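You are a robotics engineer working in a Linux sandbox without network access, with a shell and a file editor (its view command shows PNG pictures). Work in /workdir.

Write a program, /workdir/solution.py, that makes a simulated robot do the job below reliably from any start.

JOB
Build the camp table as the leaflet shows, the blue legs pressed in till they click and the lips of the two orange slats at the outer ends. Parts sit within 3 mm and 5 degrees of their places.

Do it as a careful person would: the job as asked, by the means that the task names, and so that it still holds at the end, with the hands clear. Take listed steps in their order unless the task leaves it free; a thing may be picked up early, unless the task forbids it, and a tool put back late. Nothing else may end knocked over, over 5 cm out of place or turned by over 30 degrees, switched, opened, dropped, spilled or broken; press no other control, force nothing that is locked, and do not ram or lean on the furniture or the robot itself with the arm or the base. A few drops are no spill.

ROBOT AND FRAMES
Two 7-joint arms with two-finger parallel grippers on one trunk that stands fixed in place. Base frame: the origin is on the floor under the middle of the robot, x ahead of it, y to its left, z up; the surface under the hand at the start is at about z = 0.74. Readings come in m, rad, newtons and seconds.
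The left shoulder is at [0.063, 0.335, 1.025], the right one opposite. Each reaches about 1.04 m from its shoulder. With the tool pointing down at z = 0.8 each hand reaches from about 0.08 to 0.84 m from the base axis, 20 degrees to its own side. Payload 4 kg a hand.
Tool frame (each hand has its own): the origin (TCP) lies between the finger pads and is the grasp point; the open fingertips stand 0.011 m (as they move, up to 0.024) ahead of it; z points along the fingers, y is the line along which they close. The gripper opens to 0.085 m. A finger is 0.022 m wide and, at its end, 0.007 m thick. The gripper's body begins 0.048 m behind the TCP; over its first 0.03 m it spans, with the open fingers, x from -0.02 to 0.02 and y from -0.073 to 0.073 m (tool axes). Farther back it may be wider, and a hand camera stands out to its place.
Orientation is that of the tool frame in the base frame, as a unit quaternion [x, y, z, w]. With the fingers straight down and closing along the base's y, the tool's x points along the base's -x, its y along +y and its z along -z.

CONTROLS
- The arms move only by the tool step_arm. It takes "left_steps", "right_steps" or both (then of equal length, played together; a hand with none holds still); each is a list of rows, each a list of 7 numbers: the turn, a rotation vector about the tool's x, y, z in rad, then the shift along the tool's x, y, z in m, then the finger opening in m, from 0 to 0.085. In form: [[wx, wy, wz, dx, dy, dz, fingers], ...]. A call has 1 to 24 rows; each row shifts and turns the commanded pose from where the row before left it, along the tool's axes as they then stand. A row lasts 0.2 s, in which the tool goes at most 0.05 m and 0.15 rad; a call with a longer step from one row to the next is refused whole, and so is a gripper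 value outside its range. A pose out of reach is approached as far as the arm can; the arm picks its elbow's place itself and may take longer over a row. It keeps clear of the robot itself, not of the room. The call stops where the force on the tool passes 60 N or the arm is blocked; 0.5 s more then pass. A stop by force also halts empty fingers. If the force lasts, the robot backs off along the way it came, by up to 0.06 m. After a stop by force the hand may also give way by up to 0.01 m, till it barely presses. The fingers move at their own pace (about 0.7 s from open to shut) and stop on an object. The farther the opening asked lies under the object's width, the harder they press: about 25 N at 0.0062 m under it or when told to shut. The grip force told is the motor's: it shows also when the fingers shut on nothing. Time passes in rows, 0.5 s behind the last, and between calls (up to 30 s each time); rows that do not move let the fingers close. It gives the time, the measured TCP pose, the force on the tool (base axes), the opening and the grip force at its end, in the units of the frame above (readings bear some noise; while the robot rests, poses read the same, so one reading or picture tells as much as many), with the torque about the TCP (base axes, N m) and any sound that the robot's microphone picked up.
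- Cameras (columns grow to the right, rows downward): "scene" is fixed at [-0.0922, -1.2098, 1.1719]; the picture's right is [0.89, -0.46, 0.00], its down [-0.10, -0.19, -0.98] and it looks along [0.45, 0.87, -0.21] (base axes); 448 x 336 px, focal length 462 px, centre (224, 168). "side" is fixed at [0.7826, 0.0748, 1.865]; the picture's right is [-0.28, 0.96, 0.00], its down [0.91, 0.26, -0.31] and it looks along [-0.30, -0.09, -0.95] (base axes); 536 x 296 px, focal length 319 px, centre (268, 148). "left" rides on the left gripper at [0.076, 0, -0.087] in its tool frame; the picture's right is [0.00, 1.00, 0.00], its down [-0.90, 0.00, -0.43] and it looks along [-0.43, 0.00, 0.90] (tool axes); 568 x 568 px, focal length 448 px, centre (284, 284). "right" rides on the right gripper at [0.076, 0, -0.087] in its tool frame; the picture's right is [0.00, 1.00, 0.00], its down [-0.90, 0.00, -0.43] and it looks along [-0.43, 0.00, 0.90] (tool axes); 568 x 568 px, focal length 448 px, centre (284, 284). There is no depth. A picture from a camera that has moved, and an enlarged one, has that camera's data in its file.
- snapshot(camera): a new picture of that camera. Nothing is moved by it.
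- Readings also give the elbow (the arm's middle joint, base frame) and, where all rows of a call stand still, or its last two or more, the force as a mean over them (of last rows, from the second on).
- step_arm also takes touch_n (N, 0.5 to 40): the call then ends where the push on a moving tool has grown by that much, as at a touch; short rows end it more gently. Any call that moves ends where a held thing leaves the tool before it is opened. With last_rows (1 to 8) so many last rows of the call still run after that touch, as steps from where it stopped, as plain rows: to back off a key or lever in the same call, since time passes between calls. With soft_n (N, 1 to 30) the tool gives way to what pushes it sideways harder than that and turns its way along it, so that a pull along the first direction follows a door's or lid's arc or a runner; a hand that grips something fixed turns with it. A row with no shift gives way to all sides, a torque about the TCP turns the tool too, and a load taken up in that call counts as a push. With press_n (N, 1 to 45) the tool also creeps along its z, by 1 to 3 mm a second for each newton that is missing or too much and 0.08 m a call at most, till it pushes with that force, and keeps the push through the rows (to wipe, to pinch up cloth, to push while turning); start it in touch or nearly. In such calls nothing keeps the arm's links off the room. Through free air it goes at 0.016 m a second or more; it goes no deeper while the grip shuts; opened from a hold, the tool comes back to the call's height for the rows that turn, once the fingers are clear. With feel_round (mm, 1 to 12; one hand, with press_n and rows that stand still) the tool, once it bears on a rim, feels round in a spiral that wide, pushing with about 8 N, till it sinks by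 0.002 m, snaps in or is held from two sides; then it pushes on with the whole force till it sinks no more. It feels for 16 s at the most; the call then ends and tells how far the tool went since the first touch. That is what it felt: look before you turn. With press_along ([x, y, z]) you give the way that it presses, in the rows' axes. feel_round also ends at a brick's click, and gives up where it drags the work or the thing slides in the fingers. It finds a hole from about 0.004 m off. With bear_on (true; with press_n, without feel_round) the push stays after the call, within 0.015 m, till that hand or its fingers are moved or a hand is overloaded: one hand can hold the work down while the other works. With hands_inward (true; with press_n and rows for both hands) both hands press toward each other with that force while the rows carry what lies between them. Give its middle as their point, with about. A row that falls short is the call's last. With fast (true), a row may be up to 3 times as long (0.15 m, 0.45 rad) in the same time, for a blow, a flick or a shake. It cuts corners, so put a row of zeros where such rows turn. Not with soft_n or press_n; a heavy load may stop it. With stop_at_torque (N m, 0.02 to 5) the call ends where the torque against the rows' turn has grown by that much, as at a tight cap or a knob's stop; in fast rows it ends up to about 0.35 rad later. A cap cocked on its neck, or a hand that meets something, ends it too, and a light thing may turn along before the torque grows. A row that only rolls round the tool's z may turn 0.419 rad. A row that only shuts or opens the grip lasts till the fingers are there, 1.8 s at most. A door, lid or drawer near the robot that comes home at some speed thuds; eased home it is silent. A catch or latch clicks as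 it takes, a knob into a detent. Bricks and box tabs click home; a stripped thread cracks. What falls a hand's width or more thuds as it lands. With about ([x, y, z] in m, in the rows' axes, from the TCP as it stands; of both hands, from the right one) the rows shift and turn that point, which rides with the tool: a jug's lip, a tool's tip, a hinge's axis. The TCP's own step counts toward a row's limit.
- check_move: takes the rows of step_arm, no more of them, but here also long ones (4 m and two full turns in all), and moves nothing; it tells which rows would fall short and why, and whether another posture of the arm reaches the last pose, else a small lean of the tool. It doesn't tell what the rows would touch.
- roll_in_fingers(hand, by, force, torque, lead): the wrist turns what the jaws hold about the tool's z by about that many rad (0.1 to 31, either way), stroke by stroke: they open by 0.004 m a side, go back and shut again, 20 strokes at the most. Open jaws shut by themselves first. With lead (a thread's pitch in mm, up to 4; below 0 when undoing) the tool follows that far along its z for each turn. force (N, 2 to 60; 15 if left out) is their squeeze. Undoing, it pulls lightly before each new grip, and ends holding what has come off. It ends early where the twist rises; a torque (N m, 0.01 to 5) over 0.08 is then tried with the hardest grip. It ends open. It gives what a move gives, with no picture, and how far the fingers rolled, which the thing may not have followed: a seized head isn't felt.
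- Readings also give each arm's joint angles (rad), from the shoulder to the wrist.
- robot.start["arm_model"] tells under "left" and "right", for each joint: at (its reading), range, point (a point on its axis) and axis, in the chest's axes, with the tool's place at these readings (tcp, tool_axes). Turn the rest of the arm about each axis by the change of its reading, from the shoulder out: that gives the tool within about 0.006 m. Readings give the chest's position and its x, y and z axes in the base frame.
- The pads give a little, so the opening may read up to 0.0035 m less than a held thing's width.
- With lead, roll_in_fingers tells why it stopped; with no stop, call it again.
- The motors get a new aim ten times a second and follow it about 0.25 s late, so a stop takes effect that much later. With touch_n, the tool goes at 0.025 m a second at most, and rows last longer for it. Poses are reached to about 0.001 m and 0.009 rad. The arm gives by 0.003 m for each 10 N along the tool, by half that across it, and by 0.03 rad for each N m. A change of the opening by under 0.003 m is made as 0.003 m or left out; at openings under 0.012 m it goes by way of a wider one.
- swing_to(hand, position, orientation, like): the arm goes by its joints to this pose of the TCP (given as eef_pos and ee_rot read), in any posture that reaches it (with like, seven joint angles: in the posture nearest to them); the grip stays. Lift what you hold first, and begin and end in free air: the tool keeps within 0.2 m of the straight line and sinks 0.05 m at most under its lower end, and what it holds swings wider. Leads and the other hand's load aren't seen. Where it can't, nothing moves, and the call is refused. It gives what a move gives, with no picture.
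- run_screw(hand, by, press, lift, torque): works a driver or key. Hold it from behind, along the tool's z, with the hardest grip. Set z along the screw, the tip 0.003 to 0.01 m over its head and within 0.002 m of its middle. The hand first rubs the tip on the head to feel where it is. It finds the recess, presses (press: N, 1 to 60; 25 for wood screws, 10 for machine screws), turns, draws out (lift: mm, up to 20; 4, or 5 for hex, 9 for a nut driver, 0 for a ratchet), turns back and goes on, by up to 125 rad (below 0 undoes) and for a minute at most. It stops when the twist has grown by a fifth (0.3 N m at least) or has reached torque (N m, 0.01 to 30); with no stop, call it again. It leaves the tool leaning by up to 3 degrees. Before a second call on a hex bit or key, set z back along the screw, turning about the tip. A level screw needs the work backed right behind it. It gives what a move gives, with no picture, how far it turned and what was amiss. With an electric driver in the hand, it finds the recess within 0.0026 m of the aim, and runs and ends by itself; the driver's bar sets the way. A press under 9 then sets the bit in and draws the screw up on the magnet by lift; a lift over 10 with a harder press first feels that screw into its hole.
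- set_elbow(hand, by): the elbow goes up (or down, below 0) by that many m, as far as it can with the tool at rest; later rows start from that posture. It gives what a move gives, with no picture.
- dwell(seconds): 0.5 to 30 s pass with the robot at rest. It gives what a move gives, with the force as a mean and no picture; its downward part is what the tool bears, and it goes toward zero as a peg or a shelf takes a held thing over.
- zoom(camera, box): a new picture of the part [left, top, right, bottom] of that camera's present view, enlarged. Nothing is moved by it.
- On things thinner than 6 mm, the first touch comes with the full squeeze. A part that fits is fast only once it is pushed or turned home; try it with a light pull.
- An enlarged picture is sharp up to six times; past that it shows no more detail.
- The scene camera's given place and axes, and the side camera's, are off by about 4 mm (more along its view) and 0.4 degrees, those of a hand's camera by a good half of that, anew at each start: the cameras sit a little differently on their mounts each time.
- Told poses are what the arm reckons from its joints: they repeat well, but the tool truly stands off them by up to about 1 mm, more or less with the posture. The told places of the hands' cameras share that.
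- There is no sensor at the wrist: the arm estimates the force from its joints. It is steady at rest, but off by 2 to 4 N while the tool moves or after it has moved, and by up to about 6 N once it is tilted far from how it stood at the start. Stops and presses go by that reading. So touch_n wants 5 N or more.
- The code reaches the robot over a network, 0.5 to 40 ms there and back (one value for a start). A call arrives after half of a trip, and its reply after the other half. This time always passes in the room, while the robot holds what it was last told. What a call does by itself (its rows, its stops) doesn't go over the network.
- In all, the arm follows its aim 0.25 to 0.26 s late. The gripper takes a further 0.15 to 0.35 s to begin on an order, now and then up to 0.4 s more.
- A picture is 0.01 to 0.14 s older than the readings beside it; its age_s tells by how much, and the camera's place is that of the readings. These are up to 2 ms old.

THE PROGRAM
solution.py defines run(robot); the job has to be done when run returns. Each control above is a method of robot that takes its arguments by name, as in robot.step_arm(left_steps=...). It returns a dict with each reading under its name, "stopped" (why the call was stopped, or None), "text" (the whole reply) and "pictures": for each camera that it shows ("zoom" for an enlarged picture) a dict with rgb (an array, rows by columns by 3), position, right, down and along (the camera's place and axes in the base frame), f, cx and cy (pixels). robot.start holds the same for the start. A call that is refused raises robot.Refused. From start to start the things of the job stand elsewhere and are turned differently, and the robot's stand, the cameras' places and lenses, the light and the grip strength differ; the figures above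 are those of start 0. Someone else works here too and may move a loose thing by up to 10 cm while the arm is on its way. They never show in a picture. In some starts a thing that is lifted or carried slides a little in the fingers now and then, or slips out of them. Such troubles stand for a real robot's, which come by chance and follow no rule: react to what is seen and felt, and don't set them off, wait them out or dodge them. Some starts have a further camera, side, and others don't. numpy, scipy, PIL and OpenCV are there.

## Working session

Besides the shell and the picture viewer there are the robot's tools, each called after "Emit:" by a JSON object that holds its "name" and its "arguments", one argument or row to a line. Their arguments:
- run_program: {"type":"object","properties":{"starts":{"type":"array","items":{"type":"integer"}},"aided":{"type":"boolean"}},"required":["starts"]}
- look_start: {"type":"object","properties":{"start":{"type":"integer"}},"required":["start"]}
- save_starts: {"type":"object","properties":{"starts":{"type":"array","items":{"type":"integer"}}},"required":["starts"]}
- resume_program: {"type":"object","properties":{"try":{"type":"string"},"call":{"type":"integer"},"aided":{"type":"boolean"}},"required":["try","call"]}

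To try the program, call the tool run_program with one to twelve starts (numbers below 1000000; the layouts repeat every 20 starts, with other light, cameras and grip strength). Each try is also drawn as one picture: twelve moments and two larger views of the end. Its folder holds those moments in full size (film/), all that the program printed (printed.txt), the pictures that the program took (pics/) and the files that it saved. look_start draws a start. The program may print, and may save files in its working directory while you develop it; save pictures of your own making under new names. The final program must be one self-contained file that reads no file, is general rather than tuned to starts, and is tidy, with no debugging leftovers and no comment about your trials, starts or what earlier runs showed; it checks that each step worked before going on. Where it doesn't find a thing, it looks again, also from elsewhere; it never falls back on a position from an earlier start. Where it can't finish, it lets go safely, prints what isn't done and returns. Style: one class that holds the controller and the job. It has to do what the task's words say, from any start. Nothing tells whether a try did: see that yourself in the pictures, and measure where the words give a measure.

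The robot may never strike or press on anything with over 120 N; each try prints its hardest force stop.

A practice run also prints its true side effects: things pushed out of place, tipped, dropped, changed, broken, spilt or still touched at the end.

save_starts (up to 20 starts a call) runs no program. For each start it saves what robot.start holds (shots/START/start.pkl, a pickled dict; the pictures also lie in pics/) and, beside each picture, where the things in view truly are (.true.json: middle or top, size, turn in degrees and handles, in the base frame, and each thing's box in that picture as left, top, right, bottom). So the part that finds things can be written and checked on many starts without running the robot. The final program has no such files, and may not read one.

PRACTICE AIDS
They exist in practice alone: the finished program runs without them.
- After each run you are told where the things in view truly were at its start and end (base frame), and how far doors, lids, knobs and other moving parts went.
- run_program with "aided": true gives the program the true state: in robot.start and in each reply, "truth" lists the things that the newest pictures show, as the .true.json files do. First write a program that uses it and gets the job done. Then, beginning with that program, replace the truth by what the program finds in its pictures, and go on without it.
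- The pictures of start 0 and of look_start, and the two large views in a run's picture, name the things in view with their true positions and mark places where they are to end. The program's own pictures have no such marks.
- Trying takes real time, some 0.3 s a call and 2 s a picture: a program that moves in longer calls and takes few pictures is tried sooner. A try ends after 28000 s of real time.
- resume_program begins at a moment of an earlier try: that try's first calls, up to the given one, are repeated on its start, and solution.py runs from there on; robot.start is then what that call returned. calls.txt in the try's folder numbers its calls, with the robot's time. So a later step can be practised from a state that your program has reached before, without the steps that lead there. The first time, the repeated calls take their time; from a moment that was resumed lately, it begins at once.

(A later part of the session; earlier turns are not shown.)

```bash
cd /workdir && ls && wc -l src/*.py
```

```text
dev.py
devtail.py
dry.py
lg.sh
mk.sh
mont.py
ov.py
pic.py
pics
replay.py
runs
shots
solution.py
src
start0
t1.py
t2.py
t3.py
t_base.py
tmp
truth.py
vt.py
  294 src/a_geometry.py
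  342 src/b_vision.py
  174 src/c_plan.py
  993 src/d_builder.py
 1803 total
```

```bash
cd /workdir && cat src/a_geometry.py
```

```text
"""Builds the camp table with two arms, guided by the two hand cameras.

Every part is a small 3-D model whose edges are fitted to the pictures. Poses
are 4 x 4 matrices in the base frame; lengths are in metres.
"""
import itertools
from functools import lru_cache
from types import SimpleNamespace

import cv2
import numpy as np
from scipy import ndimage
from scipy.spatial import ConvexHull
from scipy.spatial.transform import Rotation

HANDS = ("left", "right")
SLATS = ("bamboo", "orange")
UP = np.array([0.0, 0.0, 1.0])
DEG = np.pi / 180
MM = 0.001

# Measures of the kit.
SKID_AT = 0.105          # skid from the spine's middle
SOCKET_AT = 0.070        # socket from the skid's middle
PEG_PITCH = 0.042
LEG_FOOT = -0.008        # a clicked leg's foot over the skid's axis
RAIL_OVER_FOOT = 0.089   # a seated rail's axis over the leg's foot
SLAT_OVER_RAIL = 0.015
MAT_THICKNESS = 0.015
RACK_HEIGHT = 0.008      # a stored slat's underside over the mat
CUP_HEIGHT = 0.010       # a stored leg's foot over the mat


# ---------------------------------------------------------------- poses

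def first(items):
    return items[0]


def shift(x=0.0, y=0.0, z=0.0):
    pose = np.eye(4)
    pose[:3, 3] = x, y, z
    return pose


def turn(axis, angle):
    pose = np.eye(4)
    pose[:3, :3] = Rotation.from_euler(axis, angle).as_matrix()
    return pose


def nudge(delta):
    """The pose of a shift and a rotation vector."""
    pose = shift(*delta[:3])
    pose[:3, :3] = Rotation.from_rotvec(delta[3:]).as_matrix()
    return pose


def inverse(pose):
    return np.linalg.inv(pose)


def apply(pose, points):
    return points @ pose[:3, :3].T + pose[:3, 3]


def moved(pose, offset):
    return shift(*offset) @ pose


def unit(vectors):
    return vectors / (np.linalg.norm(vectors, axis=-1, keepdims=True) + 1e-12)


def wrap(angle, period=2 * np.pi):
    return (angle + period / 2) % period - period / 2


def heading(pose):
    return np.arctan2(pose[1, 0], pose[0, 0])


def distance(a, b):
    return np.linalg.norm(a[:3, 3] - b[:3, 3])


def angle_between(a, b):
    return Rotation.from_matrix(a[:3, :3].T @ b[:3, :3]).magnitude()


def level(pose):
    """The upright frame with the same place and heading."""
    return shift(*pose[:3, 3]) @ turn("z", heading(pose))


def pointing_down(place, yaw, lean=0.0):
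    """A tool pose with its camera toward yaw, the fingers leaning that way."""
    return shift(*place) @ turn("z", yaw) @ turn("y", -lean) @ turn("x", np.pi)


# ---------------------------------------------------------------- shapes

def block(x, y, z, paint="plain"):
    """A box, from its (low, high) ranges or half sizes."""
    spans = [np.sort(s) if np.ndim(s) else (-s, s) for s in (x, y, z)]
    corners = np.array(list(itertools.product(*spans))) * MM
    edges = [(a, b) for a, b in itertools.combinations(corners, 2) if np.sum(a != b) == 1]
    return SimpleNamespace(corners=corners, edges=edges, rings=[], cones=[], paint=paint)


def post(x, z, radii, paint="plain"):
    """An upright cylinder or cone."""
    rings = [np.array([x, height, radius]) * MM for height, radius in zip(z, radii)]
    corners = np.vstack([ring_points(ring, 12)[0] for ring in rings])
    return SimpleNamespace(corners=corners, edges=[], rings=rings, cones=[rings], paint=paint)


def hull(corners, edges=()):
    corners = np.array(corners, float) * MM
    return SimpleNamespace(corners=corners, edges=[corners[list(e)] for e in edges],
                           rings=[], cones=[], paint="plain")


def ring_points(ring, count):
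    x, z, radius = ring
    a = (np.arange(count) + 0.5) * 2 * np.pi / count
    zero = np.zeros(count)
    return (np.c_[x + radius * np.cos(a), radius * np.sin(a), zero + z],
            np.c_[-np.sin(a), np.cos(a), zero])


def line_points(a, b, spacing=1.5 * MM, most=40):
    count = int(np.clip(np.linalg.norm(b - a) / spacing, 3, most))
    along = (np.arange(count)[:, None] + 0.5) / count
    return a + along * (b - a), np.tile(unit(b - a), (count, 1))


def skin_points(surface, spacing):
    """Points spread over a convex hull's triangles."""
    points = []
    for a, b, c in surface.points[surface.simplices]:
        n = int(max(np.linalg.norm(d) for d in (a - b, b - c, c - a)) / spacing) + 1
        points += [(i * a + j * b + (n - i - j) * c) / n
                   for i in range(n + 1) for j in range(n + 1 - i)]
    points = np.array(points)
    return points[np.unique(np.round(points / (0.6 * spacing)), axis=0, return_index=True)[1]]


def make_shape(solids, rims=(), lines=(), spacing=5 * MM):
    """Joins convex solids, the rims of round holes and further lines into a model."""
    hulls = [ConvexHull(s.corners) for s in solids]
    rings = [r for s in solids for r in s.rings] + [np.array(r) * MM for r in rims]
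    edges = [e for s in solids for e in s.edges] + [np.array(e) * MM for e in lines]
    samples = [line_points(a, b) for a, b in edges]
    samples += [ring_points(r, int(np.clip(r[2] / (0.25 * MM), 10, 32))) for r in rings]
    samples = samples or [(np.zeros((0, 3)), np.zeros((0, 3)))]
    skins = [skin_points(h, spacing) for h in hulls]
    corners = np.vstack([s.corners for s in solids])
    return SimpleNamespace(
        planes=[np.unique(np.round(h.equations, 6), axis=0) for h in hulls],
        points=np.vstack([p for p, _ in samples]), tangents=np.vstack([t for _, t in samples]),
        cones=[c for s in solids for c in s.cones], corners=corners,
        solids=[s.corners for s in solids],
        skin=np.vstack(skins + [corners]), radius=np.linalg.norm(corners, axis=1).max(),
        paint=np.concatenate([[s.paint] * len(k) for s, k in zip(solids, skins)]))


def spine_shape():
    solids = [block(24.6, 21.6, 11.6)]
    for side in (-1, 1):
        solids += [block((side * 24.6, side * 94), 8.8, 8.8),
                   block((side * 94, side * 114.5), 6, 6)]
    return make_shape(solids)


def skid_shape():
    solids, rims, mouth = [block(14, 11, 12)], [], []
    for side in (-1, 1):
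        solids += [block((side * 14, side * 62), 8.8, (-11.8, 9.8)),
                   post(side * 70, (-12, 12), (12, 12))]
        rims.append((side * 70, 12, 8.5))
        square = [(x, side * 11, z) for x, z in ((-7.5, -7.5), (7.5, -7.5), (7.5, 7.5), (-7.5, 7.5))]
        mouth += [(square[i - 1], square[i]) for i in range(4)]
    return make_shape(solids, rims, mouth)


def leg_shape():
    return make_shape([post(0, (0, 74), (7, 7), "blue"), post(0, (74, 80), (7.5, 7.5)),
                       post(0, (80, 92), (5, 5)), post(0, (92, 97), (5, 2.8))])


def rail_shape():
    solids = [block(146, 9, 9)]
    for x in range(-126, 127, 42):
        solids += [post(x, (9, 16.5), (4.1, 4.1)), post(x, (16.5, 21), (4.1, 2.2))]
    return make_shape(solids, [(x, z, 5.4) for x in (-105, 105) for z in (-9, 9)])


def slat_shape(paint, lip):
    solids = [block(95, 19, 6, paint)] + [block(95, (14, 19), (6, 15), paint)] * lip
    return make_shape(solids, [(x, z, 4.6) for x in (-70, 70) for z in (-6, 6)])


def fingertip(opening):
    """How far the fingertips stand ahead of the TCP."""
    return np.sqrt(0.05715 ** 2 - (opening / 2 - 0.0049) ** 2) - 0.0327


def pads(opening_mm):
    """The two pads with their rounded ends, and those of their edges that show well."""
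    h, t = opening_mm / 2, fingertip(opening_mm * MM) / MM
    w, r, rear, end = 10.9, 4.9, t - 37.5, t - 0.2
    corner = [(w - r + r * np.cos(a), end - r + r * np.sin(a)) for a in (0, 0.6, 1.1, np.pi / 2)]
    section = [(side * x, z) for side in (-1, 1) for x, z in [(w, rear)] + corner]
    solids, lines = [], []
    for side in (-1, 1):
        face, rubber, back = side * h, side * (h + 1.5), side * (h + 6.6)
        solids.append(hull([(x, y, z) for x, z in section for y in (face, back)]))
        lines += [((x, y, rear), (x, y, end - r))
                  for x, y in ((-w, face), (w, face), (w, rubber), (w, back))]
        lines += [((r - w, face, end), (w - r, face, end)), ((-w, face, rear), (w, face, rear))]
        lines += [((x, face, z), (x, back, z)) for x, z in ((w, rear), corner[1])]
    return solids, lines


def fingers(opening_mm):
    h, t = opening_mm / 2, fingertip(opening_mm * MM) / MM
    sections = [(11, [(h + 6, t - 4), (h + 13.2, t - 7), (h + 13.2, t - 24), (h + 6, t - 24)]),
                (11, [(h + 6, t - 24), (h + 13.2, t - 24), (h + 20, t - 40), (h + 6, t - 40)]),
                (14, [(h, t - 37), (h + 19, t - 32), (h + 30, t - 47), (h + 2, t - 66)]),
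                (20, [(h + 1, t - 52), (h + 26, t - 42), (62 + h / 4, -70), (62 + h / 4, -97),
                      (min(h + 1, 20), -97)])]
    return pads(opening_mm)[0] + [
        hull([(x, side * y, z) for x in (-half_width, half_width) for y, z in section])
        for side in (-1, 1) for half_width, section in sections]


def pads_shape(opening_mm):
    solids, lines = pads(opening_mm)
    return make_shape(solids, lines=lines)


@lru_cache(maxsize=None)
def fingers_shape(opening_mm):
    return make_shape(fingers(opening_mm), spacing=50 * MM)


@lru_cache(maxsize=None)
def hand_shape(opening_mm):
    """The gripper with its camera and wrist, in the tool's frame."""
    return make_shape(fingers(opening_mm) + [
        block(20, 40, (-100, -48)), block((-55, 40), 38, (-125, -85)),
        block((40, 98), 14, (-122, -85)), block((-40, 78), 46, (-180, -125)),
        block(44, 44, (-310, -180))], spacing=7 * MM)


SHAPES = {"spine": spine_shape(), "skid": skid_shape(), "leg": leg_shape(), "rail": rail_shape(),
          "bamboo": slat_shape("bamboo", 0), "orange": slat_shape("orange", 1)}
LEAFLET = make_shape(
    [hull([(x, y, z) for y in (-210, 210) for x, z in ((0, 4), (150, 266), (192, 0))],
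          [(0, 1), (3, 4), (0, 3), (1, 4)])], spacing=40 * MM)
RACK = make_shape([block(53, 24, (0, 8))], spacing=40 * MM)
CUP = make_shape([block(28, 22, (0, 10)), post(0, (10, 28), (12, 12))], spacing=40 * MM)
SITE = make_shape([block(148, 82, (-12, 12))], spacing=20 * MM)


def body(shape, pose):
    return SimpleNamespace(shape=shape, pose=pose)


def solids_of(thing):
    """The planes of a body's convex solids, and where each solid's planes begin."""
    groups = thing.shape.planes
    return np.vstack(groups) @ inverse(thing.pose), np.cumsum([0] + [len(g) for g in groups[:-1]])


def gap(points, solids):
    """A lower bound of the distance from the points to the solids."""
    planes, starts = solids
    depth = points @ planes[:, :3].T + planes[:, 3]
    return np.maximum.reduceat(depth, starts, axis=1).min()


def hidden(points, eye, solids):
    """Which points the solids hide from the eye."""
    planes, starts = solids
    here = points @ planes[:, :3].T + planes[:, 3] + 0.3 * MM
    there = planes[:, :3] @ eye + planes[:, 3] + 0.3 * MM
    cross = here / (here - there + 1e-12)
    enter = np.where(here > 0, np.where(there > 0, 2.0, cross), 0.0)
    leave = np.where((here <= 0) & (there > 0), cross, 1.0)
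    return (np.maximum.reduceat(enter, starts, axis=1)
            < np.minimum.reduceat(leave, starts, axis=1)).any(axis=1)
```

```bash
cd /workdir && cat src/b_vision.py
```

```text
# ---------------------------------------------------------------- pictures

def blurred(image, sigma):
    return cv2.GaussianBlur(image, (0, 0), sigma)


def camera_pose(picture):
    pose = shift(*picture["position"])
    axes = np.array([picture[k] for k in ("right", "down", "along")], float).T
    pose[:3, :3] = Rotation.from_matrix(axes).as_matrix()
    return pose


def ramp(values, low, high):
    return np.clip((values - low) / (high - low), 0, 1)


def find_edges(rgb):
    """The colour gradients, their noise floor, and the sharp edges as doubled angles."""
    smooth = blurred(rgb, 0.8)
    gx, gy = (cv2.Sobel(smooth, cv2.CV_32F, dx, 1 - dx, scale=1 / 8) for dx in (1, 0))
    cos, sin = (gx * gx - gy * gy).mean(axis=2), (2 * gx * gy).mean(axis=2)
    slope = np.hypot(cos, sin) ** 0.5
    floor = 1.5 * np.median(slope) + 0.012 * blurred(rgb.mean(axis=2), 3) + 0.05
    ridge = np.maximum(slope - blurred(slope, 2.5), 0)
    strength = ridge ** 2 / (ridge ** 2 + floor ** 2) / (slope ** 2 + 1e-6)
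    return np.dstack([gx, gy]), floor, np.dstack([cos * strength, sin * strength])


def find_paints(rgb):
    """How well each pixel suits each colour, with the mat taken as the white balance."""
    red, green, blue = np.moveaxis(np.log(blurred(rgb, 1.0) + 4), 2, 0)
    warmth, tint = red - blue, green - (red + blue) / 2
    mat = (warmth > -0.35) & (warmth < 0.08) & (tint > 0.05)
    glare = ramp(red, np.log(239), np.log(256))
    if mat.mean() > 0.03:
        warmth -= (1 - glare) * np.clip(np.median(warmth[mat]) + 0.10, -0.10, 0.10)
        tint -= (1 - glare) * np.clip(np.median(tint[mat]) - 0.10, -0.04, 0.04)
    warm, cold = ramp(warmth + 0.04 * glare, 0.08, 0.20), ramp(warmth, -0.15, -0.32)
    greenish = ramp(tint, 0.025, 0.065)
    orange = ramp(tint / np.maximum(warmth, 0.1), 0.14, 0.05)
    white = 0.7 * ramp(green, np.log(230), np.log(250)) * glare
    return {"plain": (1 - warm) * (1 - greenish), "mat": (1 - warm) * greenish * (1 - glare),
            "blue": cold, "warm": warm, "orange": np.maximum(warm * orange, white),
            "bamboo": np.maximum(warm * (1 - orange), white)}


def make_view(picture, pose, cover):
    """Prepares a picture taken from the camera pose; cover is what rides in front of it."""
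    rgb = np.asarray(picture["rgb"], np.float32)
    gradient, floor, edges = find_edges(rgb)
    return SimpleNamespace(
        rgb=rgb, pose=pose, eye=pose[:3, 3], f=picture["f"], cover=cover,
        centre=np.array([picture["cx"], picture["cy"]]) - 0.5, size=np.array(rgb.shape[1::-1]),
        gradient=gradient, floor=floor, edges={0: edges}, paints=find_paints(rgb))


def edge_field(view, sigma):
    """Edge strength times the doubled edge angle's cosine and sine, spread by sigma."""
    if sigma not in view.edges:
        view.edges[sigma] = blurred(view.edges[0], sigma) * max(1.0, 0.85 * sigma)
    return view.edges[sigma]


def project(view, points):
    local = (points - view.eye) @ view.pose[:3, :3]
    depth = np.maximum(local[..., 2], 1e-3)
    return local[..., :2] / depth[..., None] * view.f + view.centre, depth


def inside(view, pixels, margin=3):
    return ((pixels >= margin) & (pixels < view.size - 1 - margin)).all(axis=-1)


def sample(image, pixels):
    """Bilinear values at a two-dimensional array of pixels."""
    pixels = pixels.astype(np.float32)
    layers = np.atleast_3d(image)
    return np.dstack([cv2.remap(np.ascontiguousarray(layers[..., i:i + 3]), pixels, None,
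                                cv2.INTER_LINEAR) for i in range(0, layers.shape[2], 3)])


def edge_points(thing, eye):
    """Points and tangents of a body's edges, with the outlines of its round solids."""
    shape = thing.shape
    samples = [(shape.points, shape.tangents)]
    seen_from = apply(inverse(thing.pose), eye)
    for (x, z0, r0), (_, z1, r1) in shape.cones:
        dx, dy = seen_from[0] - x, seen_from[1]
        ratio = (r0 + (r1 - r0) * (seen_from[2] - z0) / (z1 - z0)) / (np.hypot(dx, dy) + 1e-9)
        for side in (-1, 1) if abs(ratio) < 1 else ():
            a = np.arctan2(dy, dx) + side * np.arccos(ratio)
            ends = [np.array([x + r * np.cos(a), r * np.sin(a), z]) for z, r in ((z0, r0), (z1, r1))]
            samples.append(line_points(*ends))
    return (apply(thing.pose, np.vstack([p for p, _ in samples])),
            np.vstack([t for _, t in samples]) @ thing.pose[:3, :3].T)


def in_sight(view, points, blockers):
    pixels = project(view, points)[0]
    seen = inside(view, pixels)
    for blocker in blockers:
        corners = project(view, apply(blocker.pose, blocker.shape.corners))[0]
        behind = seen & ((pixels > corners.min(axis=0)) & (pixels < corners.max(axis=0))).all(axis=1)
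        if behind.any():
            seen[behind] = ~hidden(points[behind], view.eye, solids_of(blocker))
    return seen


def outline(view, bodies, others, frame):
    """The bodies' visible edge pixels, their normals, and how they move with the frame."""
    points, tangents = map(np.vstack, zip(*(edge_points(b, view.eye) for b in bodies)))
    seen = in_sight(view, points, [*bodies, *others, *view.cover])
    seen &= np.linalg.norm(np.cross(unit(points - view.eye), tangents), axis=1) > 0.25
    points, tangents = points[seen], tangents[seen]
    pixels, depth = project(view, points)
    axes = view.pose[:3, :3].T
    lens = (view.f * axes[None, :2] - (pixels - view.centre)[:, :, None] * axes[2]) / depth[:, None, None]
    along = unit(np.einsum("nij,nj->ni", lens, tangents))
    lever = points - frame[:3, 3]
    motion = np.stack([np.broadcast_to(a, lever.shape) for a in frame[:3, :3].T]
                      + [np.cross(a, lever) for a in frame[:3, :3].T], axis=2)
    return SimpleNamespace(view=view, pixels=pixels, normals=along[:, ::-1] * (1, -1),
                           motion=lens @ motion)


def edge_agreement(trace, deltas, sigma):
    """Summed edge strength under an outline, for each trial motion."""
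    pixels = trace.pixels + (deltas @ trace.motion.reshape(-1, 6).T).reshape(len(deltas), -1, 2)
    field = cv2.remap(edge_field(trace.view, sigma), pixels.astype(np.float32), None, cv2.INTER_LINEAR)
    nx, ny = trace.normals.T
    return np.clip(field[..., 0] * (nx * nx - ny * ny) + field[..., 1] * (2 * nx * ny), 0, 1).sum(axis=1)


def edge_offsets(trace, reach):
    """How far along each normal the nearest clear edge lies, and how clear it is."""
    steps = np.arange(-reach - 0.5, reach + 0.6, 0.5)
    gradient = sample(trace.view.gradient, trace.pixels[:, None] + steps[:, None] * trace.normals[:, None])
    nx, ny = (n[:, None, None] for n in trace.normals.T)
    across = np.sqrt(((gradient[..., :3] * nx + gradient[..., 3:] * ny) ** 2).mean(axis=2))
    along = np.sqrt(((gradient[..., :3] * ny - gradient[..., 3:] * nx) ** 2).mean(axis=2))
    floor = 1.5 * sample(trace.view.floor, trace.pixels[:, None])[..., 0]
    middle, before, after = across[:, 1:-1], across[:, :-2], across[:, 2:]
    clear = np.maximum(middle - along[:, 1:-1], 0) ** 2
    clear = clear / (clear + floor ** 2) * ((middle >= before) & (middle > after))
    offset = steps[1:-1] + 0.25 * (after - before) / np.maximum(2 * middle - before - after, 1e-6)
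    best = np.argmax(clear * np.exp(-0.5 * (steps[1:-1] / reach) ** 2), axis=1)
    rows = np.arange(len(best))
    return np.clip(offset[rows, best], -reach, reach), clear[rows, best]


def fit(bodies, views, spread, frame, others=()):
    """Finds the rigid motion that lays the bodies' edges on those in the views.

    spread gives the doubt about shift (mm) and turn (degrees) along the frame's
    axes. The result has the motion, the share of edge points that found an edge,
    and their number.
    """
    spread = np.maximum(spread, 1e-3) * np.repeat([MM, DEG], 3)
    prior = np.diag(spread ** -2.0)
    random = np.random.default_rng(0)

    def motion(delta):
        return frame @ nudge(delta) @ inverse(frame)

    def traces(delta):
        placed = [body(b.shape, motion(delta) @ b.pose) for b in bodies]
        found = [outline(v, placed, others, frame @ shift(*delta[:3])) for v in views]
        return [t for t in found if len(t.pixels) >= 8]

    def across(found):
        return np.vstack([np.einsum("ni,nij->nj", t.normals, t.motion) for t in found])

    best, elite = np.zeros(6), np.zeros((1, 6))
    found = traces(best)
    if not found:
        return SimpleNamespace(motion=np.eye(4), share=0.0, count=0)
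    doubt = np.sqrt(np.mean((across(found) * spread) ** 2) * 6)
    levels = [s for s in (6, 4, 2.5, 1.5) if s < 0.45 * doubt] + [1.0, 0.7]
    for index, sigma in enumerate(levels):
        slopes = across(found)
        scatter = np.linalg.inv(prior * 2 + slopes.T @ slopes / len(slopes) / (0.7 * sigma) ** 2)
        for repeat in range(2):
            if index == repeat == 0:
                trials = random.normal(size=(1500, 6)) * spread
            else:
                trials = (elite[random.integers(len(elite), size=300)]
                          + random.normal(size=(300, 6)) @ np.linalg.cholesky(scatter).T)
            trials = np.vstack([elite, trials])
            score = sum(edge_agreement(t, trials - best, sigma) for t in found) / len(slopes)
            score -= 0.002 * ((trials / spread) ** 2).sum(axis=1)
            elite = trials[np.argsort(-score)[:max(6, 24 - 6 * index)]]
        best = elite[0]
        found = traces(best) or found
    for reach in (2.5, 2.0, 1.5):
        slopes = across(found)
        offset, clear = map(np.concatenate, zip(*(edge_offsets(t, reach) for t in found)))
        step = np.zeros(6)
        for _ in range(4):
            weight = 0.5 * clear / (1 + ((offset - slopes @ step) / 0.7) ** 2)
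            step = np.linalg.solve(prior + (slopes.T * weight) @ slopes,
                                   (slopes.T * weight) @ offset - prior @ best)
        share = np.mean(clear * np.exp(-0.5 * (offset - slopes @ step) ** 2))
        best = best + step
        found = traces(best) or found
    return SimpleNamespace(motion=motion(best), share=share, count=len(slopes))


def paint_share(things, views, others=()):
    """The share of the bodies' visible surface that shows their colours."""
    values = []
    for thing, view in itertools.product(things, views):
        shape = thing.shape
        skin, paints = shape.skin[:len(shape.paint):2], shape.paint[::2]
        seen = in_sight(view, apply(thing.pose, skin), [*things, *others, *view.cover])
        within = skin * (0.97, 0.7, 0.8)
        if "blue" in paints:
            within = skin * (0.4, 0.4, 1)
            seen &= (skin[:, 2] > 0.025) & (paints == "blue")
        for paint in set(paints[seen]):
            pixels = project(view, apply(thing.pose, within[seen & (paints == paint)]))[0]
            values.append(sample(view.paints[paint], pixels[:, None]).ravel())
    return float(np.concatenate(values).mean()) if values else 0.0


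# ---------------------------------------------------------------- searching

CELL = 3 * MM


def uncovered(view, blockers):
    """A mask of the pixels that neither the fingers nor the blockers take up."""
    mask = np.ones(view.size[::-1], np.uint8)
    for thing in [*view.cover, *blockers]:
        for corners in thing.shape.solids:
            pixels, depth = project(view, apply(thing.pose, corners))
            if depth.min() > 0.01:
                cv2.fillConvexPoly(mask, cv2.convexHull(np.round(pixels).astype(np.int32)), 0)
    return cv2.erode(mask, np.ones((5, 5), np.uint8)).astype(np.float32)


def make_chart(views, area, height, blockers=()):
    """Paints and edges of all views, laid on the level plane at that height.

    area is (x0, x1, y0, y1); rows run along y and columns along x.
    """
    size = [int((high - low) / CELL) for low, high in (area[:2], area[2:])]
    x, y = np.meshgrid(*(low + (np.arange(2 * n) - 0.5) * CELL / 2 for low, n in zip(area[::2], size)))
    total, layers = 1e-3, {}
    for view in views:
        pixels = project(view, np.dstack([x, y, np.full_like(x, height)]))[0].astype(np.float32)
        weight = sample(uncovered(view, blockers), pixels)[..., 0] * inside(view, pixels)
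        rgb = cv2.remap(view.rgb, pixels, None, cv2.INTER_LINEAR, borderMode=cv2.BORDER_REFLECT)
        cos, sin = np.moveaxis(find_edges(rgb)[2], 2, 0)
        values = {name: sample(paint, pixels)[..., 0] for name, paint in view.paints.items()}
        for name, value in {**values, "cos": cos, "sin": sin}.items():
            layers[name] = layers.get(name, 0) + value * weight
        total = total + weight
    layers = {name: cv2.resize((layer / total).astype(np.float32), size, interpolation=cv2.INTER_AREA)
              for name, layer in layers.items()}
    return SimpleNamespace(layers=layers, origin=np.array(area[::2]))


def stencil(boxes, rings=(), around=8, contrast=1.0):
    """Sample points (mm) of a plan view: weights for the paint, and edges with directions."""
    boxes = np.array(boxes, float)
    low, high = boxes[:, ::2].min(axis=0) - around, boxes[:, 1::2].max(axis=0) + around
    grid = np.stack(np.meshgrid(*map(np.arange, low, high + 1, (2, 2))), axis=2).reshape(-1, 2)
    outside = np.maximum(boxes[:, ::2] - grid[:, None], grid[:, None] - boxes[:, 1::2]).max(axis=2).min(axis=1)
    within, beside = outside < -1, (outside > 2) & (outside <= around)
    samples = [ring_points((x, 0, radius), 24) for x, radius in rings]
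    for x0, x1, y0, y1 in boxes:
        corners = np.array([(x0, y0, 0), (x1, y0, 0), (x1, y1, 0), (x0, y1, 0)])
        samples += [line_points(corners[i - 1], corners[i], 1.0, 60) for i in range(4)]
    tangents = np.vstack([t for _, t in samples])
    return SimpleNamespace(
        area=grid * MM, weights=within / within.sum() - contrast * beside / beside.sum(),
        edge=np.vstack([p for p, _ in samples])[:, :2] * MM,
        normals=np.arctan2(tangents[:, 0], -tangents[:, 1]))


SLAT_STENCIL = stencil([(-95, 95, -19, 19)], [(-70, 4.6), (70, 4.6)], contrast=0.3)
STENCILS = {
    "spine": (stencil([(-114, -25, -9, 9), (-25, 25, -19, 19), (25, 114, -9, 9)]), "plain"),
    "skid": (stencil([(-82, 82, -10, 10)], [(-70, 8.5), (70, 8.5)], around=12), "plain"),
    "rail": (stencil([(-146, 146, -9, 9)], around=12), "plain"),
    "leg": (stencil([(-37, 37, -7, 7)]), "blue"),
    "bamboo": (SLAT_STENCIL, "warm"), "orange": (SLAT_STENCIL, "warm"),
    "leaflet": (stencil([(0, 30, -210, 210)], around=14, contrast=1.5), "plain")}


def splat(points, weights, yaw):
    half = int(np.linalg.norm(points, axis=1).max() / CELL) + 1
    cells = np.round(points @ turn("z", yaw)[:2, :2].T / CELL).astype(int) + half
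    kernel = np.zeros((2 * half + 1, 2 * half + 1), np.float32)
    np.add.at(kernel, (cells[:, 1], cells[:, 0]), weights)
    return kernel


def peaks(score, count, least):
    rows, columns = np.nonzero((score == ndimage.maximum_filter(score, 9)) & (score > least))
    order = np.argsort(-score[rows, columns])[:count]
    return zip(rows[order], columns[order])


def match(chart, kind, count, yaws=np.arange(-90, 90, 3) * DEG):
    """The likeliest (x, y, yaw) of a lying thing of that kind."""
    shape, paint = STENCILS[kind]
    layers = [chart.layers[paint]] + [blurred(chart.layers[k], 0.7) for k in ("cos", "sin")]
    scores = []
    for yaw in yaws:
        doubled = 2 * (shape.normals + yaw)
        kernels = [splat(shape.area, shape.weights, yaw)]
        kernels += [splat(shape.edge, 4 * f(doubled) / len(doubled), yaw) for f in (np.cos, np.sin)]
        scores.append(sum(cv2.filter2D(layer, -1, kernel, borderType=cv2.BORDER_CONSTANT)
                          for layer, kernel in zip(layers, kernels)))
    best, score = np.argmax(scores, axis=0), np.max(scores, axis=0)
    return [(*(chart.origin + CELL * np.array([column, row])), yaws[best[row, column]])
            for row, column in peaks(score, count, 0.5)]


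def match_standing(views, area, foot, blockers, count):
    """The likeliest (x, y) of upright legs whose feet are at that height."""
    x, y = np.meshgrid(np.arange(*area[:2], CELL), np.arange(*area[2:], CELL))
    total, votes = 0.0, 0.5
    for view in views:
        mask = uncovered(view, blockers)
        for height in np.arange(0.03, 0.095, 0.01):
            pixels = project(view, np.dstack([x, y, np.full_like(x, foot + height)]))[0]
            shown = view.paints["plain"] * 0.5 + view.paints["blue"] * (height < 0.074)
            total = total + sample(shown * mask, pixels)[..., 0]
            votes = votes + sample(mask, pixels)[..., 0]
    score = blurred(total / votes, 1.0)
    return [(x[cell], y[cell]) for cell in peaks(score, count, 0.45)]


def share_within(points, thing):
    """The share of the points that lie in a body's bounding box."""
    local, corners = apply(inverse(thing.pose), points), thing.shape.corners
    return ((local > corners.min(axis=0) - 3 * MM) & (local < corners.max(axis=0) + 3 * MM)).all(axis=1).mean()
```

```bash
cd /workdir && cat src/c_plan.py; cat devtail.py mk.sh lg.sh
```

```text
# ---------------------------------------------------------------- reach and grasps

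UPPER_ARM, FOREARM, WRIST_TO_TCP = 0.421, 0.314, 0.3095
NEAREST, FARTHEST = 0.262, 0.722     # from shoulder to wrist
HALF_TURN = turn("z", np.pi)
QUARTER_ROLLS = [turn("x", quarters * np.pi / 2) for quarters in (1, 2, 3)]


def wrist(tool):
    return tool[:3, 3] - WRIST_TO_TCP * tool[:3, 2]


def strain(shoulder, tool):
    """How awkward a tool pose is for an arm with its elbow up; infinite out of reach."""
    to_wrist = wrist(tool) - shoulder
    span = np.linalg.norm(to_wrist)
    if not NEAREST <= span <= FARTHEST + 0.006 or to_wrist[0] < 0.1:
        return np.inf
    out = to_wrist / span
    ahead = (span ** 2 + FOREARM ** 2 - UPPER_ARM ** 2) / (2 * span * FOREARM)
    forearm = ahead * out - np.sqrt(1 - ahead ** 2) * unit(UP - out[2] * out)
    bend = np.arccos(forearm @ tool[:3, 2])
    roll = abs(np.arctan2(forearm @ tool[:3, 1], forearm @ tool[:3, 0]))
    if not 0.25 < bend < 1.95 or roll > 2.98:
        return np.inf
    return (0.2 * roll + 3 * ramp(roll, 2.4, 3.0) + 2 * ramp(span, 0.68, 0.73)
            + 2 * ramp(span, 0.29, 0.25) + 2 * ramp(bend, 0.5, 0.25))


def within_reach(shoulder, tool):
    """The pose, shifted level toward or away from the shoulder as far as the arm needs."""
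    to_wrist = wrist(tool) - shoulder
    flat = np.hypot(*to_wrist[:2])
    limits = np.sqrt(np.maximum(np.array([NEAREST + 0.01, FARTHEST]) ** 2 - to_wrist[2] ** 2, 0.02))
    return moved(tool, (*(to_wrist[:2] * (np.clip(flat, *limits) / flat - 1)), 0))


def between(shoulder, start, goal, step, turn_step=0.13):
    """Poses from start to goal; the hand turns the way that keeps the wrist off its stop."""
    def split(tool):
        axis = np.cross(tool[:3, 2], UP)
        swing = unit(axis) * np.arctan2(np.linalg.norm(axis), -tool[2, 2])
        upright = nudge([0, 0, 0, *-swing]) @ tool
        bearing = np.arctan2(*(wrist(tool) - shoulder)[1::-1])
        return np.r_[tool[:3, 3], swing, bearing + wrap(heading(upright) - bearing)]

    a, b = split(start), split(goal)
    if angle_between(start, goal) < 0.3:
        b[6] = a[6] + wrap(b[6] - a[6])
    change = b - a
    count = int(max(np.linalg.norm(change[:3]) / step,
                    (np.linalg.norm(change[3:6]) + abs(change[6])) / turn_step)) + 1
    poses = []
    for c in a + change * np.arange(1, count + 1)[:, None] / count:
        poses.append(shift(*c[:3]) @ nudge([0, 0, 0, *c[3:6]]) @ pointing_down((0, 0, 0), c[6]))
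    return poses


def grasp(tool, width, cost, spare=0.020, askew=np.eye(4)):
    """A way to hold a part, in the part's frame.

    The hand comes to the approach pose with that opening; a part met askew
    rolls square to the pads as they shut, and the tool pose is how it is then held.
    """
    return SimpleNamespace(tool=tool, approach=askew @ tool, width=width, opening=width + spare, cost=cost)


def bar_grasps(frame, places, leans, rolls=(0,), spares=(20, 8)):
    """Grasps across a bar along the frame's x; places are (x, width, depth under the axis, cost)."""
    found = []
    for (x, width, depth, cost), lean, yaw in itertools.product(places, leans, (0, np.pi)):
        tip, angle = fingertip(width * MM), lean * DEG
        lowest = (tip - 5.1 * MM) * np.cos(angle) + 6 * MM * abs(np.sin(angle)) + 4.9 * MM
        tool = pointing_down((-(tip - 8 * MM) * np.sin(angle), 0, lowest - depth * MM), 0, angle)
        tool = frame @ shift(x * MM) @ turn("z", yaw) @ tool
        found += [grasp(tool, width * MM, cost + abs(lean) / 25 + abs(roll) / 5 + 16 / spare - 0.8,
                        spare * MM, frame @ turn("x", roll * DEG) @ inverse(frame))
                  for roll in rolls for spare in spares]
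    return found


def quarter_turns(pose):
    """How many quarter turns about its long axis a part lies from upright."""
    return int(np.round(np.arctan2(-pose[2, 1], pose[2, 2]) / (np.pi / 2))) % 4


@lru_cache(maxsize=None)
def grasps_from(kind, quarters, cramped=False):
    """The grasps of a long part from the side that is up after so many quarter turns."""
    sideways, leans = quarters % 2, (0, -15, 15, -30, 30, -42, 42)
    if kind == "spine":
        places = [(0, 24 if sideways else 44, 8, 0)] + [(x, 18, 7, 1.5) for x in (-60, -42, 42, 60)]
    elif kind == "skid":
        places = [(x, 22 if sideways else 18, 8, abs(x) / 40) for x in (-42, -32, 32, 42)]
    elif kind == "rail":
        places = [(x, 18, 6.5, (x / 50) ** 2) for x in range(-84, 85, 21) if x % 42 or not sideways]
    elif sideways:
        places = [(x, 12, 0, abs(x) / 40) for x in (-40, 0, 40)]
    else:
        places, leans = [(x, 38, 1, abs(x) / 20) for x in (-40, -20, 0, 20, 40)], (0, -12, 12)
    frame = turn("x", quarters * np.pi / 2)
    if not cramped:
        return bar_grasps(frame, places, leans)
    if kind not in SLATS:
        places += [(x, width, depth - less, cost + less / 2) for x, width, depth, cost in places for less in (9,)]
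    return bar_grasps(frame, places, leans, (0, -5, 5, -11, 11), (20, 8, 4.5))


@lru_cache(maxsize=None)
def leg_grasps(standing):
    if standing:
        return [grasp(pointing_down((0, 0, 0.059), yaw * DEG, lean * DEG), 0.014, abs(lean) / 15)
                for yaw in range(0, 360, 30) for lean in (0, -12, 12, -24, 24, 36)]
    lying = [g for roll in (0, np.pi) for g in bar_grasps(
        turn("z", roll) @ turn("y", -np.pi / 2), [(55, 14, 4.5, 0)], (-55, -45, 45, 55))]
    return [g for g in lying if g.tool[2, 2] < 0]


def grasps_of(part, cramped=False):
    if part.kind == "leg":
        return leg_grasps(part.pose[2, 2] > 0.8)
    return grasps_from(part.kind, quarter_turns(part.pose), cramped)


def alike(kind):
    """The turns of a part that leave it looking the same."""
    if kind == "leg":
        return [turn("z", yaw * DEG) for yaw in range(0, 360, 30)]
    if kind == "orange":
        return [np.eye(4)]
    rolls = (0, np.pi) if kind in ("spine", "bamboo") else (0,)
    return [turn("x", roll) @ flip for roll in rolls for flip in (np.eye(4), HALF_TURN)]


def ways_to_lie(kind):
    """A part's turns in which it can lie along x."""
    if kind == "leg":
        return [flip @ shift(-0.037) @ turn("y", np.pi / 2) for flip in (np.eye(4), HALF_TURN)]
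    rolls = {"spine": (0, 1), "bamboo": (0,), "orange": (0, 2)}.get(kind, (0, 1, 2, 3))
    flips = (np.eye(4), HALF_TURN) if kind == "orange" else (np.eye(4),)
    return [flip @ turn("x", roll * np.pi / 2) for roll in rolls for flip in flips]


def spanning(a, b):
    """The upright frame midway between two points, its x from a to b."""
    return shift(*(a + b) / 2) @ turn("z", np.arctan2(*(b - a)[1::-1]))


def misfit(kind, pose, goal):
    """A part's shift from its goal in the goal's axes, and its turn from it."""
    offset = (inverse(goal) @ pose)[:3, 3]
    if kind == "leg":
        return offset, np.arccos(min(1.0, pose[:3, 2] @ goal[:3, 2]))
    return offset, min(angle_between(pose @ same, goal) for same in alike(kind))


def parents(key):
    """The slots whose parts carry the part of this slot."""
    kind, index = key
    if kind == "spine":
        return []
    if kind == "skid":
        return [("spine", 0)]
    if kind == "leg":
        return [("skid", index[0])]
    if kind == "rail":
        return [("leg", (side, index)) for side in (-1, 1)]
    return [("rail", -1), ("rail", 1)]


class Setback(Exception):
    """Something is not as expected, so the scene has to be looked over again."""



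# ---- dev only
import pickle, time, traceback
np.set_printoptions(suppress=True, linewidth=250, precision=1)
DEV = SimpleNamespace(n=0, depth=0, file=None, rec=[], t0=time.time(), b=None)
def log(*a):
    print('%4d %s' % (DEV.n, ' ' * DEV.depth), *a, file=DEV.file, flush=True)
def ps(p):
    r = Rotation.from_matrix(p[:3, :3]).as_euler('xyz', degrees=True)
    return '[%.1f %.1f %.1f|%.1f %.1f %.1f]' % (*p[:3, 3] * 1000, *r)
def brief(x):
    if isinstance(x, np.ndarray): return ps(x) if x.shape == (4, 4) else str(x * 1000)
    if isinstance(x, SimpleNamespace):
        if hasattr(x, 'kind'): return x.kind + ps(x.pose)
        if hasattr(x, 'way'): return 'plan(%s %.1f %s)' % (x.hand, x.cost, brief(x.way))
        if hasattr(x, 'opening'): return 'way' + ps(x.tool) + '%.0f' % (x.opening * 1000)
        return '.'
    if isinstance(x, (list, tuple)):
        return '%d items' % len(x) if isinstance(x, list) else '(' + ','.join(map(brief, x)) + ')'
    return '%.4g' % x if isinstance(x, float) else str(x)
class Rec:
    def __init__(s, r):
        s.r = r; s.start = r.start; s.Refused = r.Refused
        DEV.rec.append(('start', {}, {k: v for k, v in r.start.items() if k != 'pictures'}))
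    def __getattr__(s, name):
        def f(**k):
            try: r = getattr(s.r, name)(**k)
            except s.Refused as e:
                DEV.rec.append((name, k, str(e))); log('REFUSED', name, e); raise
            DEV.n += 1
            DEV.rec.append((name, k, {a: v for a, v in r.items() if a != 'pictures'}))
            if name != 'snapshot':
                for h in HANDS:
                    if h + '_steps' in k or k.get('hand') == h:
                        p = shift(*r[h + '_eef_pos']); p[:3, :3] = Rotation.from_quat(r[h + '_ee_rot']).as_matrix()
                        log('>', h[0], len(k.get(h + '_steps', [])), ps(p), 'F', np.array(r[h + '_contact_force']), 'w %.1f' % (r[h + '_opening'] * 1000), 'q7 %.2f' % r[h + '_joint angles'][6], r['stopped'] or '', r.get('heard') or '')
            else: log('> pic', k['camera'])
            return r
        return f
def traced(name):
    m = getattr(TableBuilder, name)
    def f(self, *a, **k):
        log(name, *map(brief, a), '' if name != 'fill' else 't=%.0f clock=%.0f' % (time.time() - DEV.t0, self.reading['clock'])); DEV.depth += 1
        try: r = m(self, *a, **k)
        except Setback as e:
            log('SETBACK', e) if not hasattr(e, 'told') else None; e.told = 1; raise
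        finally: DEV.depth -= 1
        if r is not None and not isinstance(r, list): log(name, '=', brief(r))
        if name in ('explore', 'review'):
            for p in self.parts: log('   ', brief(p), [k for k, v in self.slots.items() if v is p] or '')
            log('    mat', ps(self.mat.pose), [ps(f.pose) for f in self.fixtures if f.shape is LEAFLET])
        return r
    setattr(TableBuilder, name, f)
for _n in 'explore review fill take set_down lay_aside shift_aside hand_over insert line_up feed bear_down press_on confirm square_up let_go withdraw'.split():
    if hasattr(TableBuilder, _n): traced(_n)
_measure = TableBuilder.measure
def measure_(self, things, views, spread, *a, **k):
    r = _measure(self, things, views, spread, *a, **k)
    d = (r.poses[0] - things[0].pose)[:3, 3] * 1000
    log('fit', things[0].kind + ('+%d' % (len(things) - 1) if len(things) > 1 else ''), 'v%d' % len(views), ps(r.poses[0]), 'd', d, '%.1f' % np.degrees(angle_between(r.poses[0], things[0].pose)), 'n%d s%.2f' % (r.count, r.share), '' if r.good else 'BAD')
    if hasattr(DEV, 'hook'): DEV.hook(self, things, views, r)
    return r
TableBuilder.measure = measure_
def run(robot, name='log.txt'):
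    DEV.file = open(name, 'w')
    try:
        DEV.b = TableBuilder(Rec(robot)); DEV.b.build()
    except Exception:
        log(traceback.format_exc()); print(traceback.format_exc()[-600:])
    finally:
        log('END t=%.0f' % (time.time() - DEV.t0))
        if name == 'log.txt': pickle.dump(DEV.rec, open('rec.pkl', 'wb'))
#!/bin/bash
cd /workdir; cat src/*.py devtail.py > solution.py; [ -n "$1" ] && echo "$1" >> solution.py; python -c "import solution"
#!/bin/bash
# lg.sh RUN from to [grep -v pattern]
d=$(ls -d /workdir/runs/*$1* | tail -1); awk -v a=$2 -v b=$3 '$1+0>=a && $1+0<=b' $d/log.txt | grep -v '> pic' | grep -vE "${4:-zzzz}" | sed -E 's/ +/ /g; s/\[ /[/g; s/-0\.0([] |])/0\1/g; s/\.0([] |])/\1/g' | cut -c1-170
```

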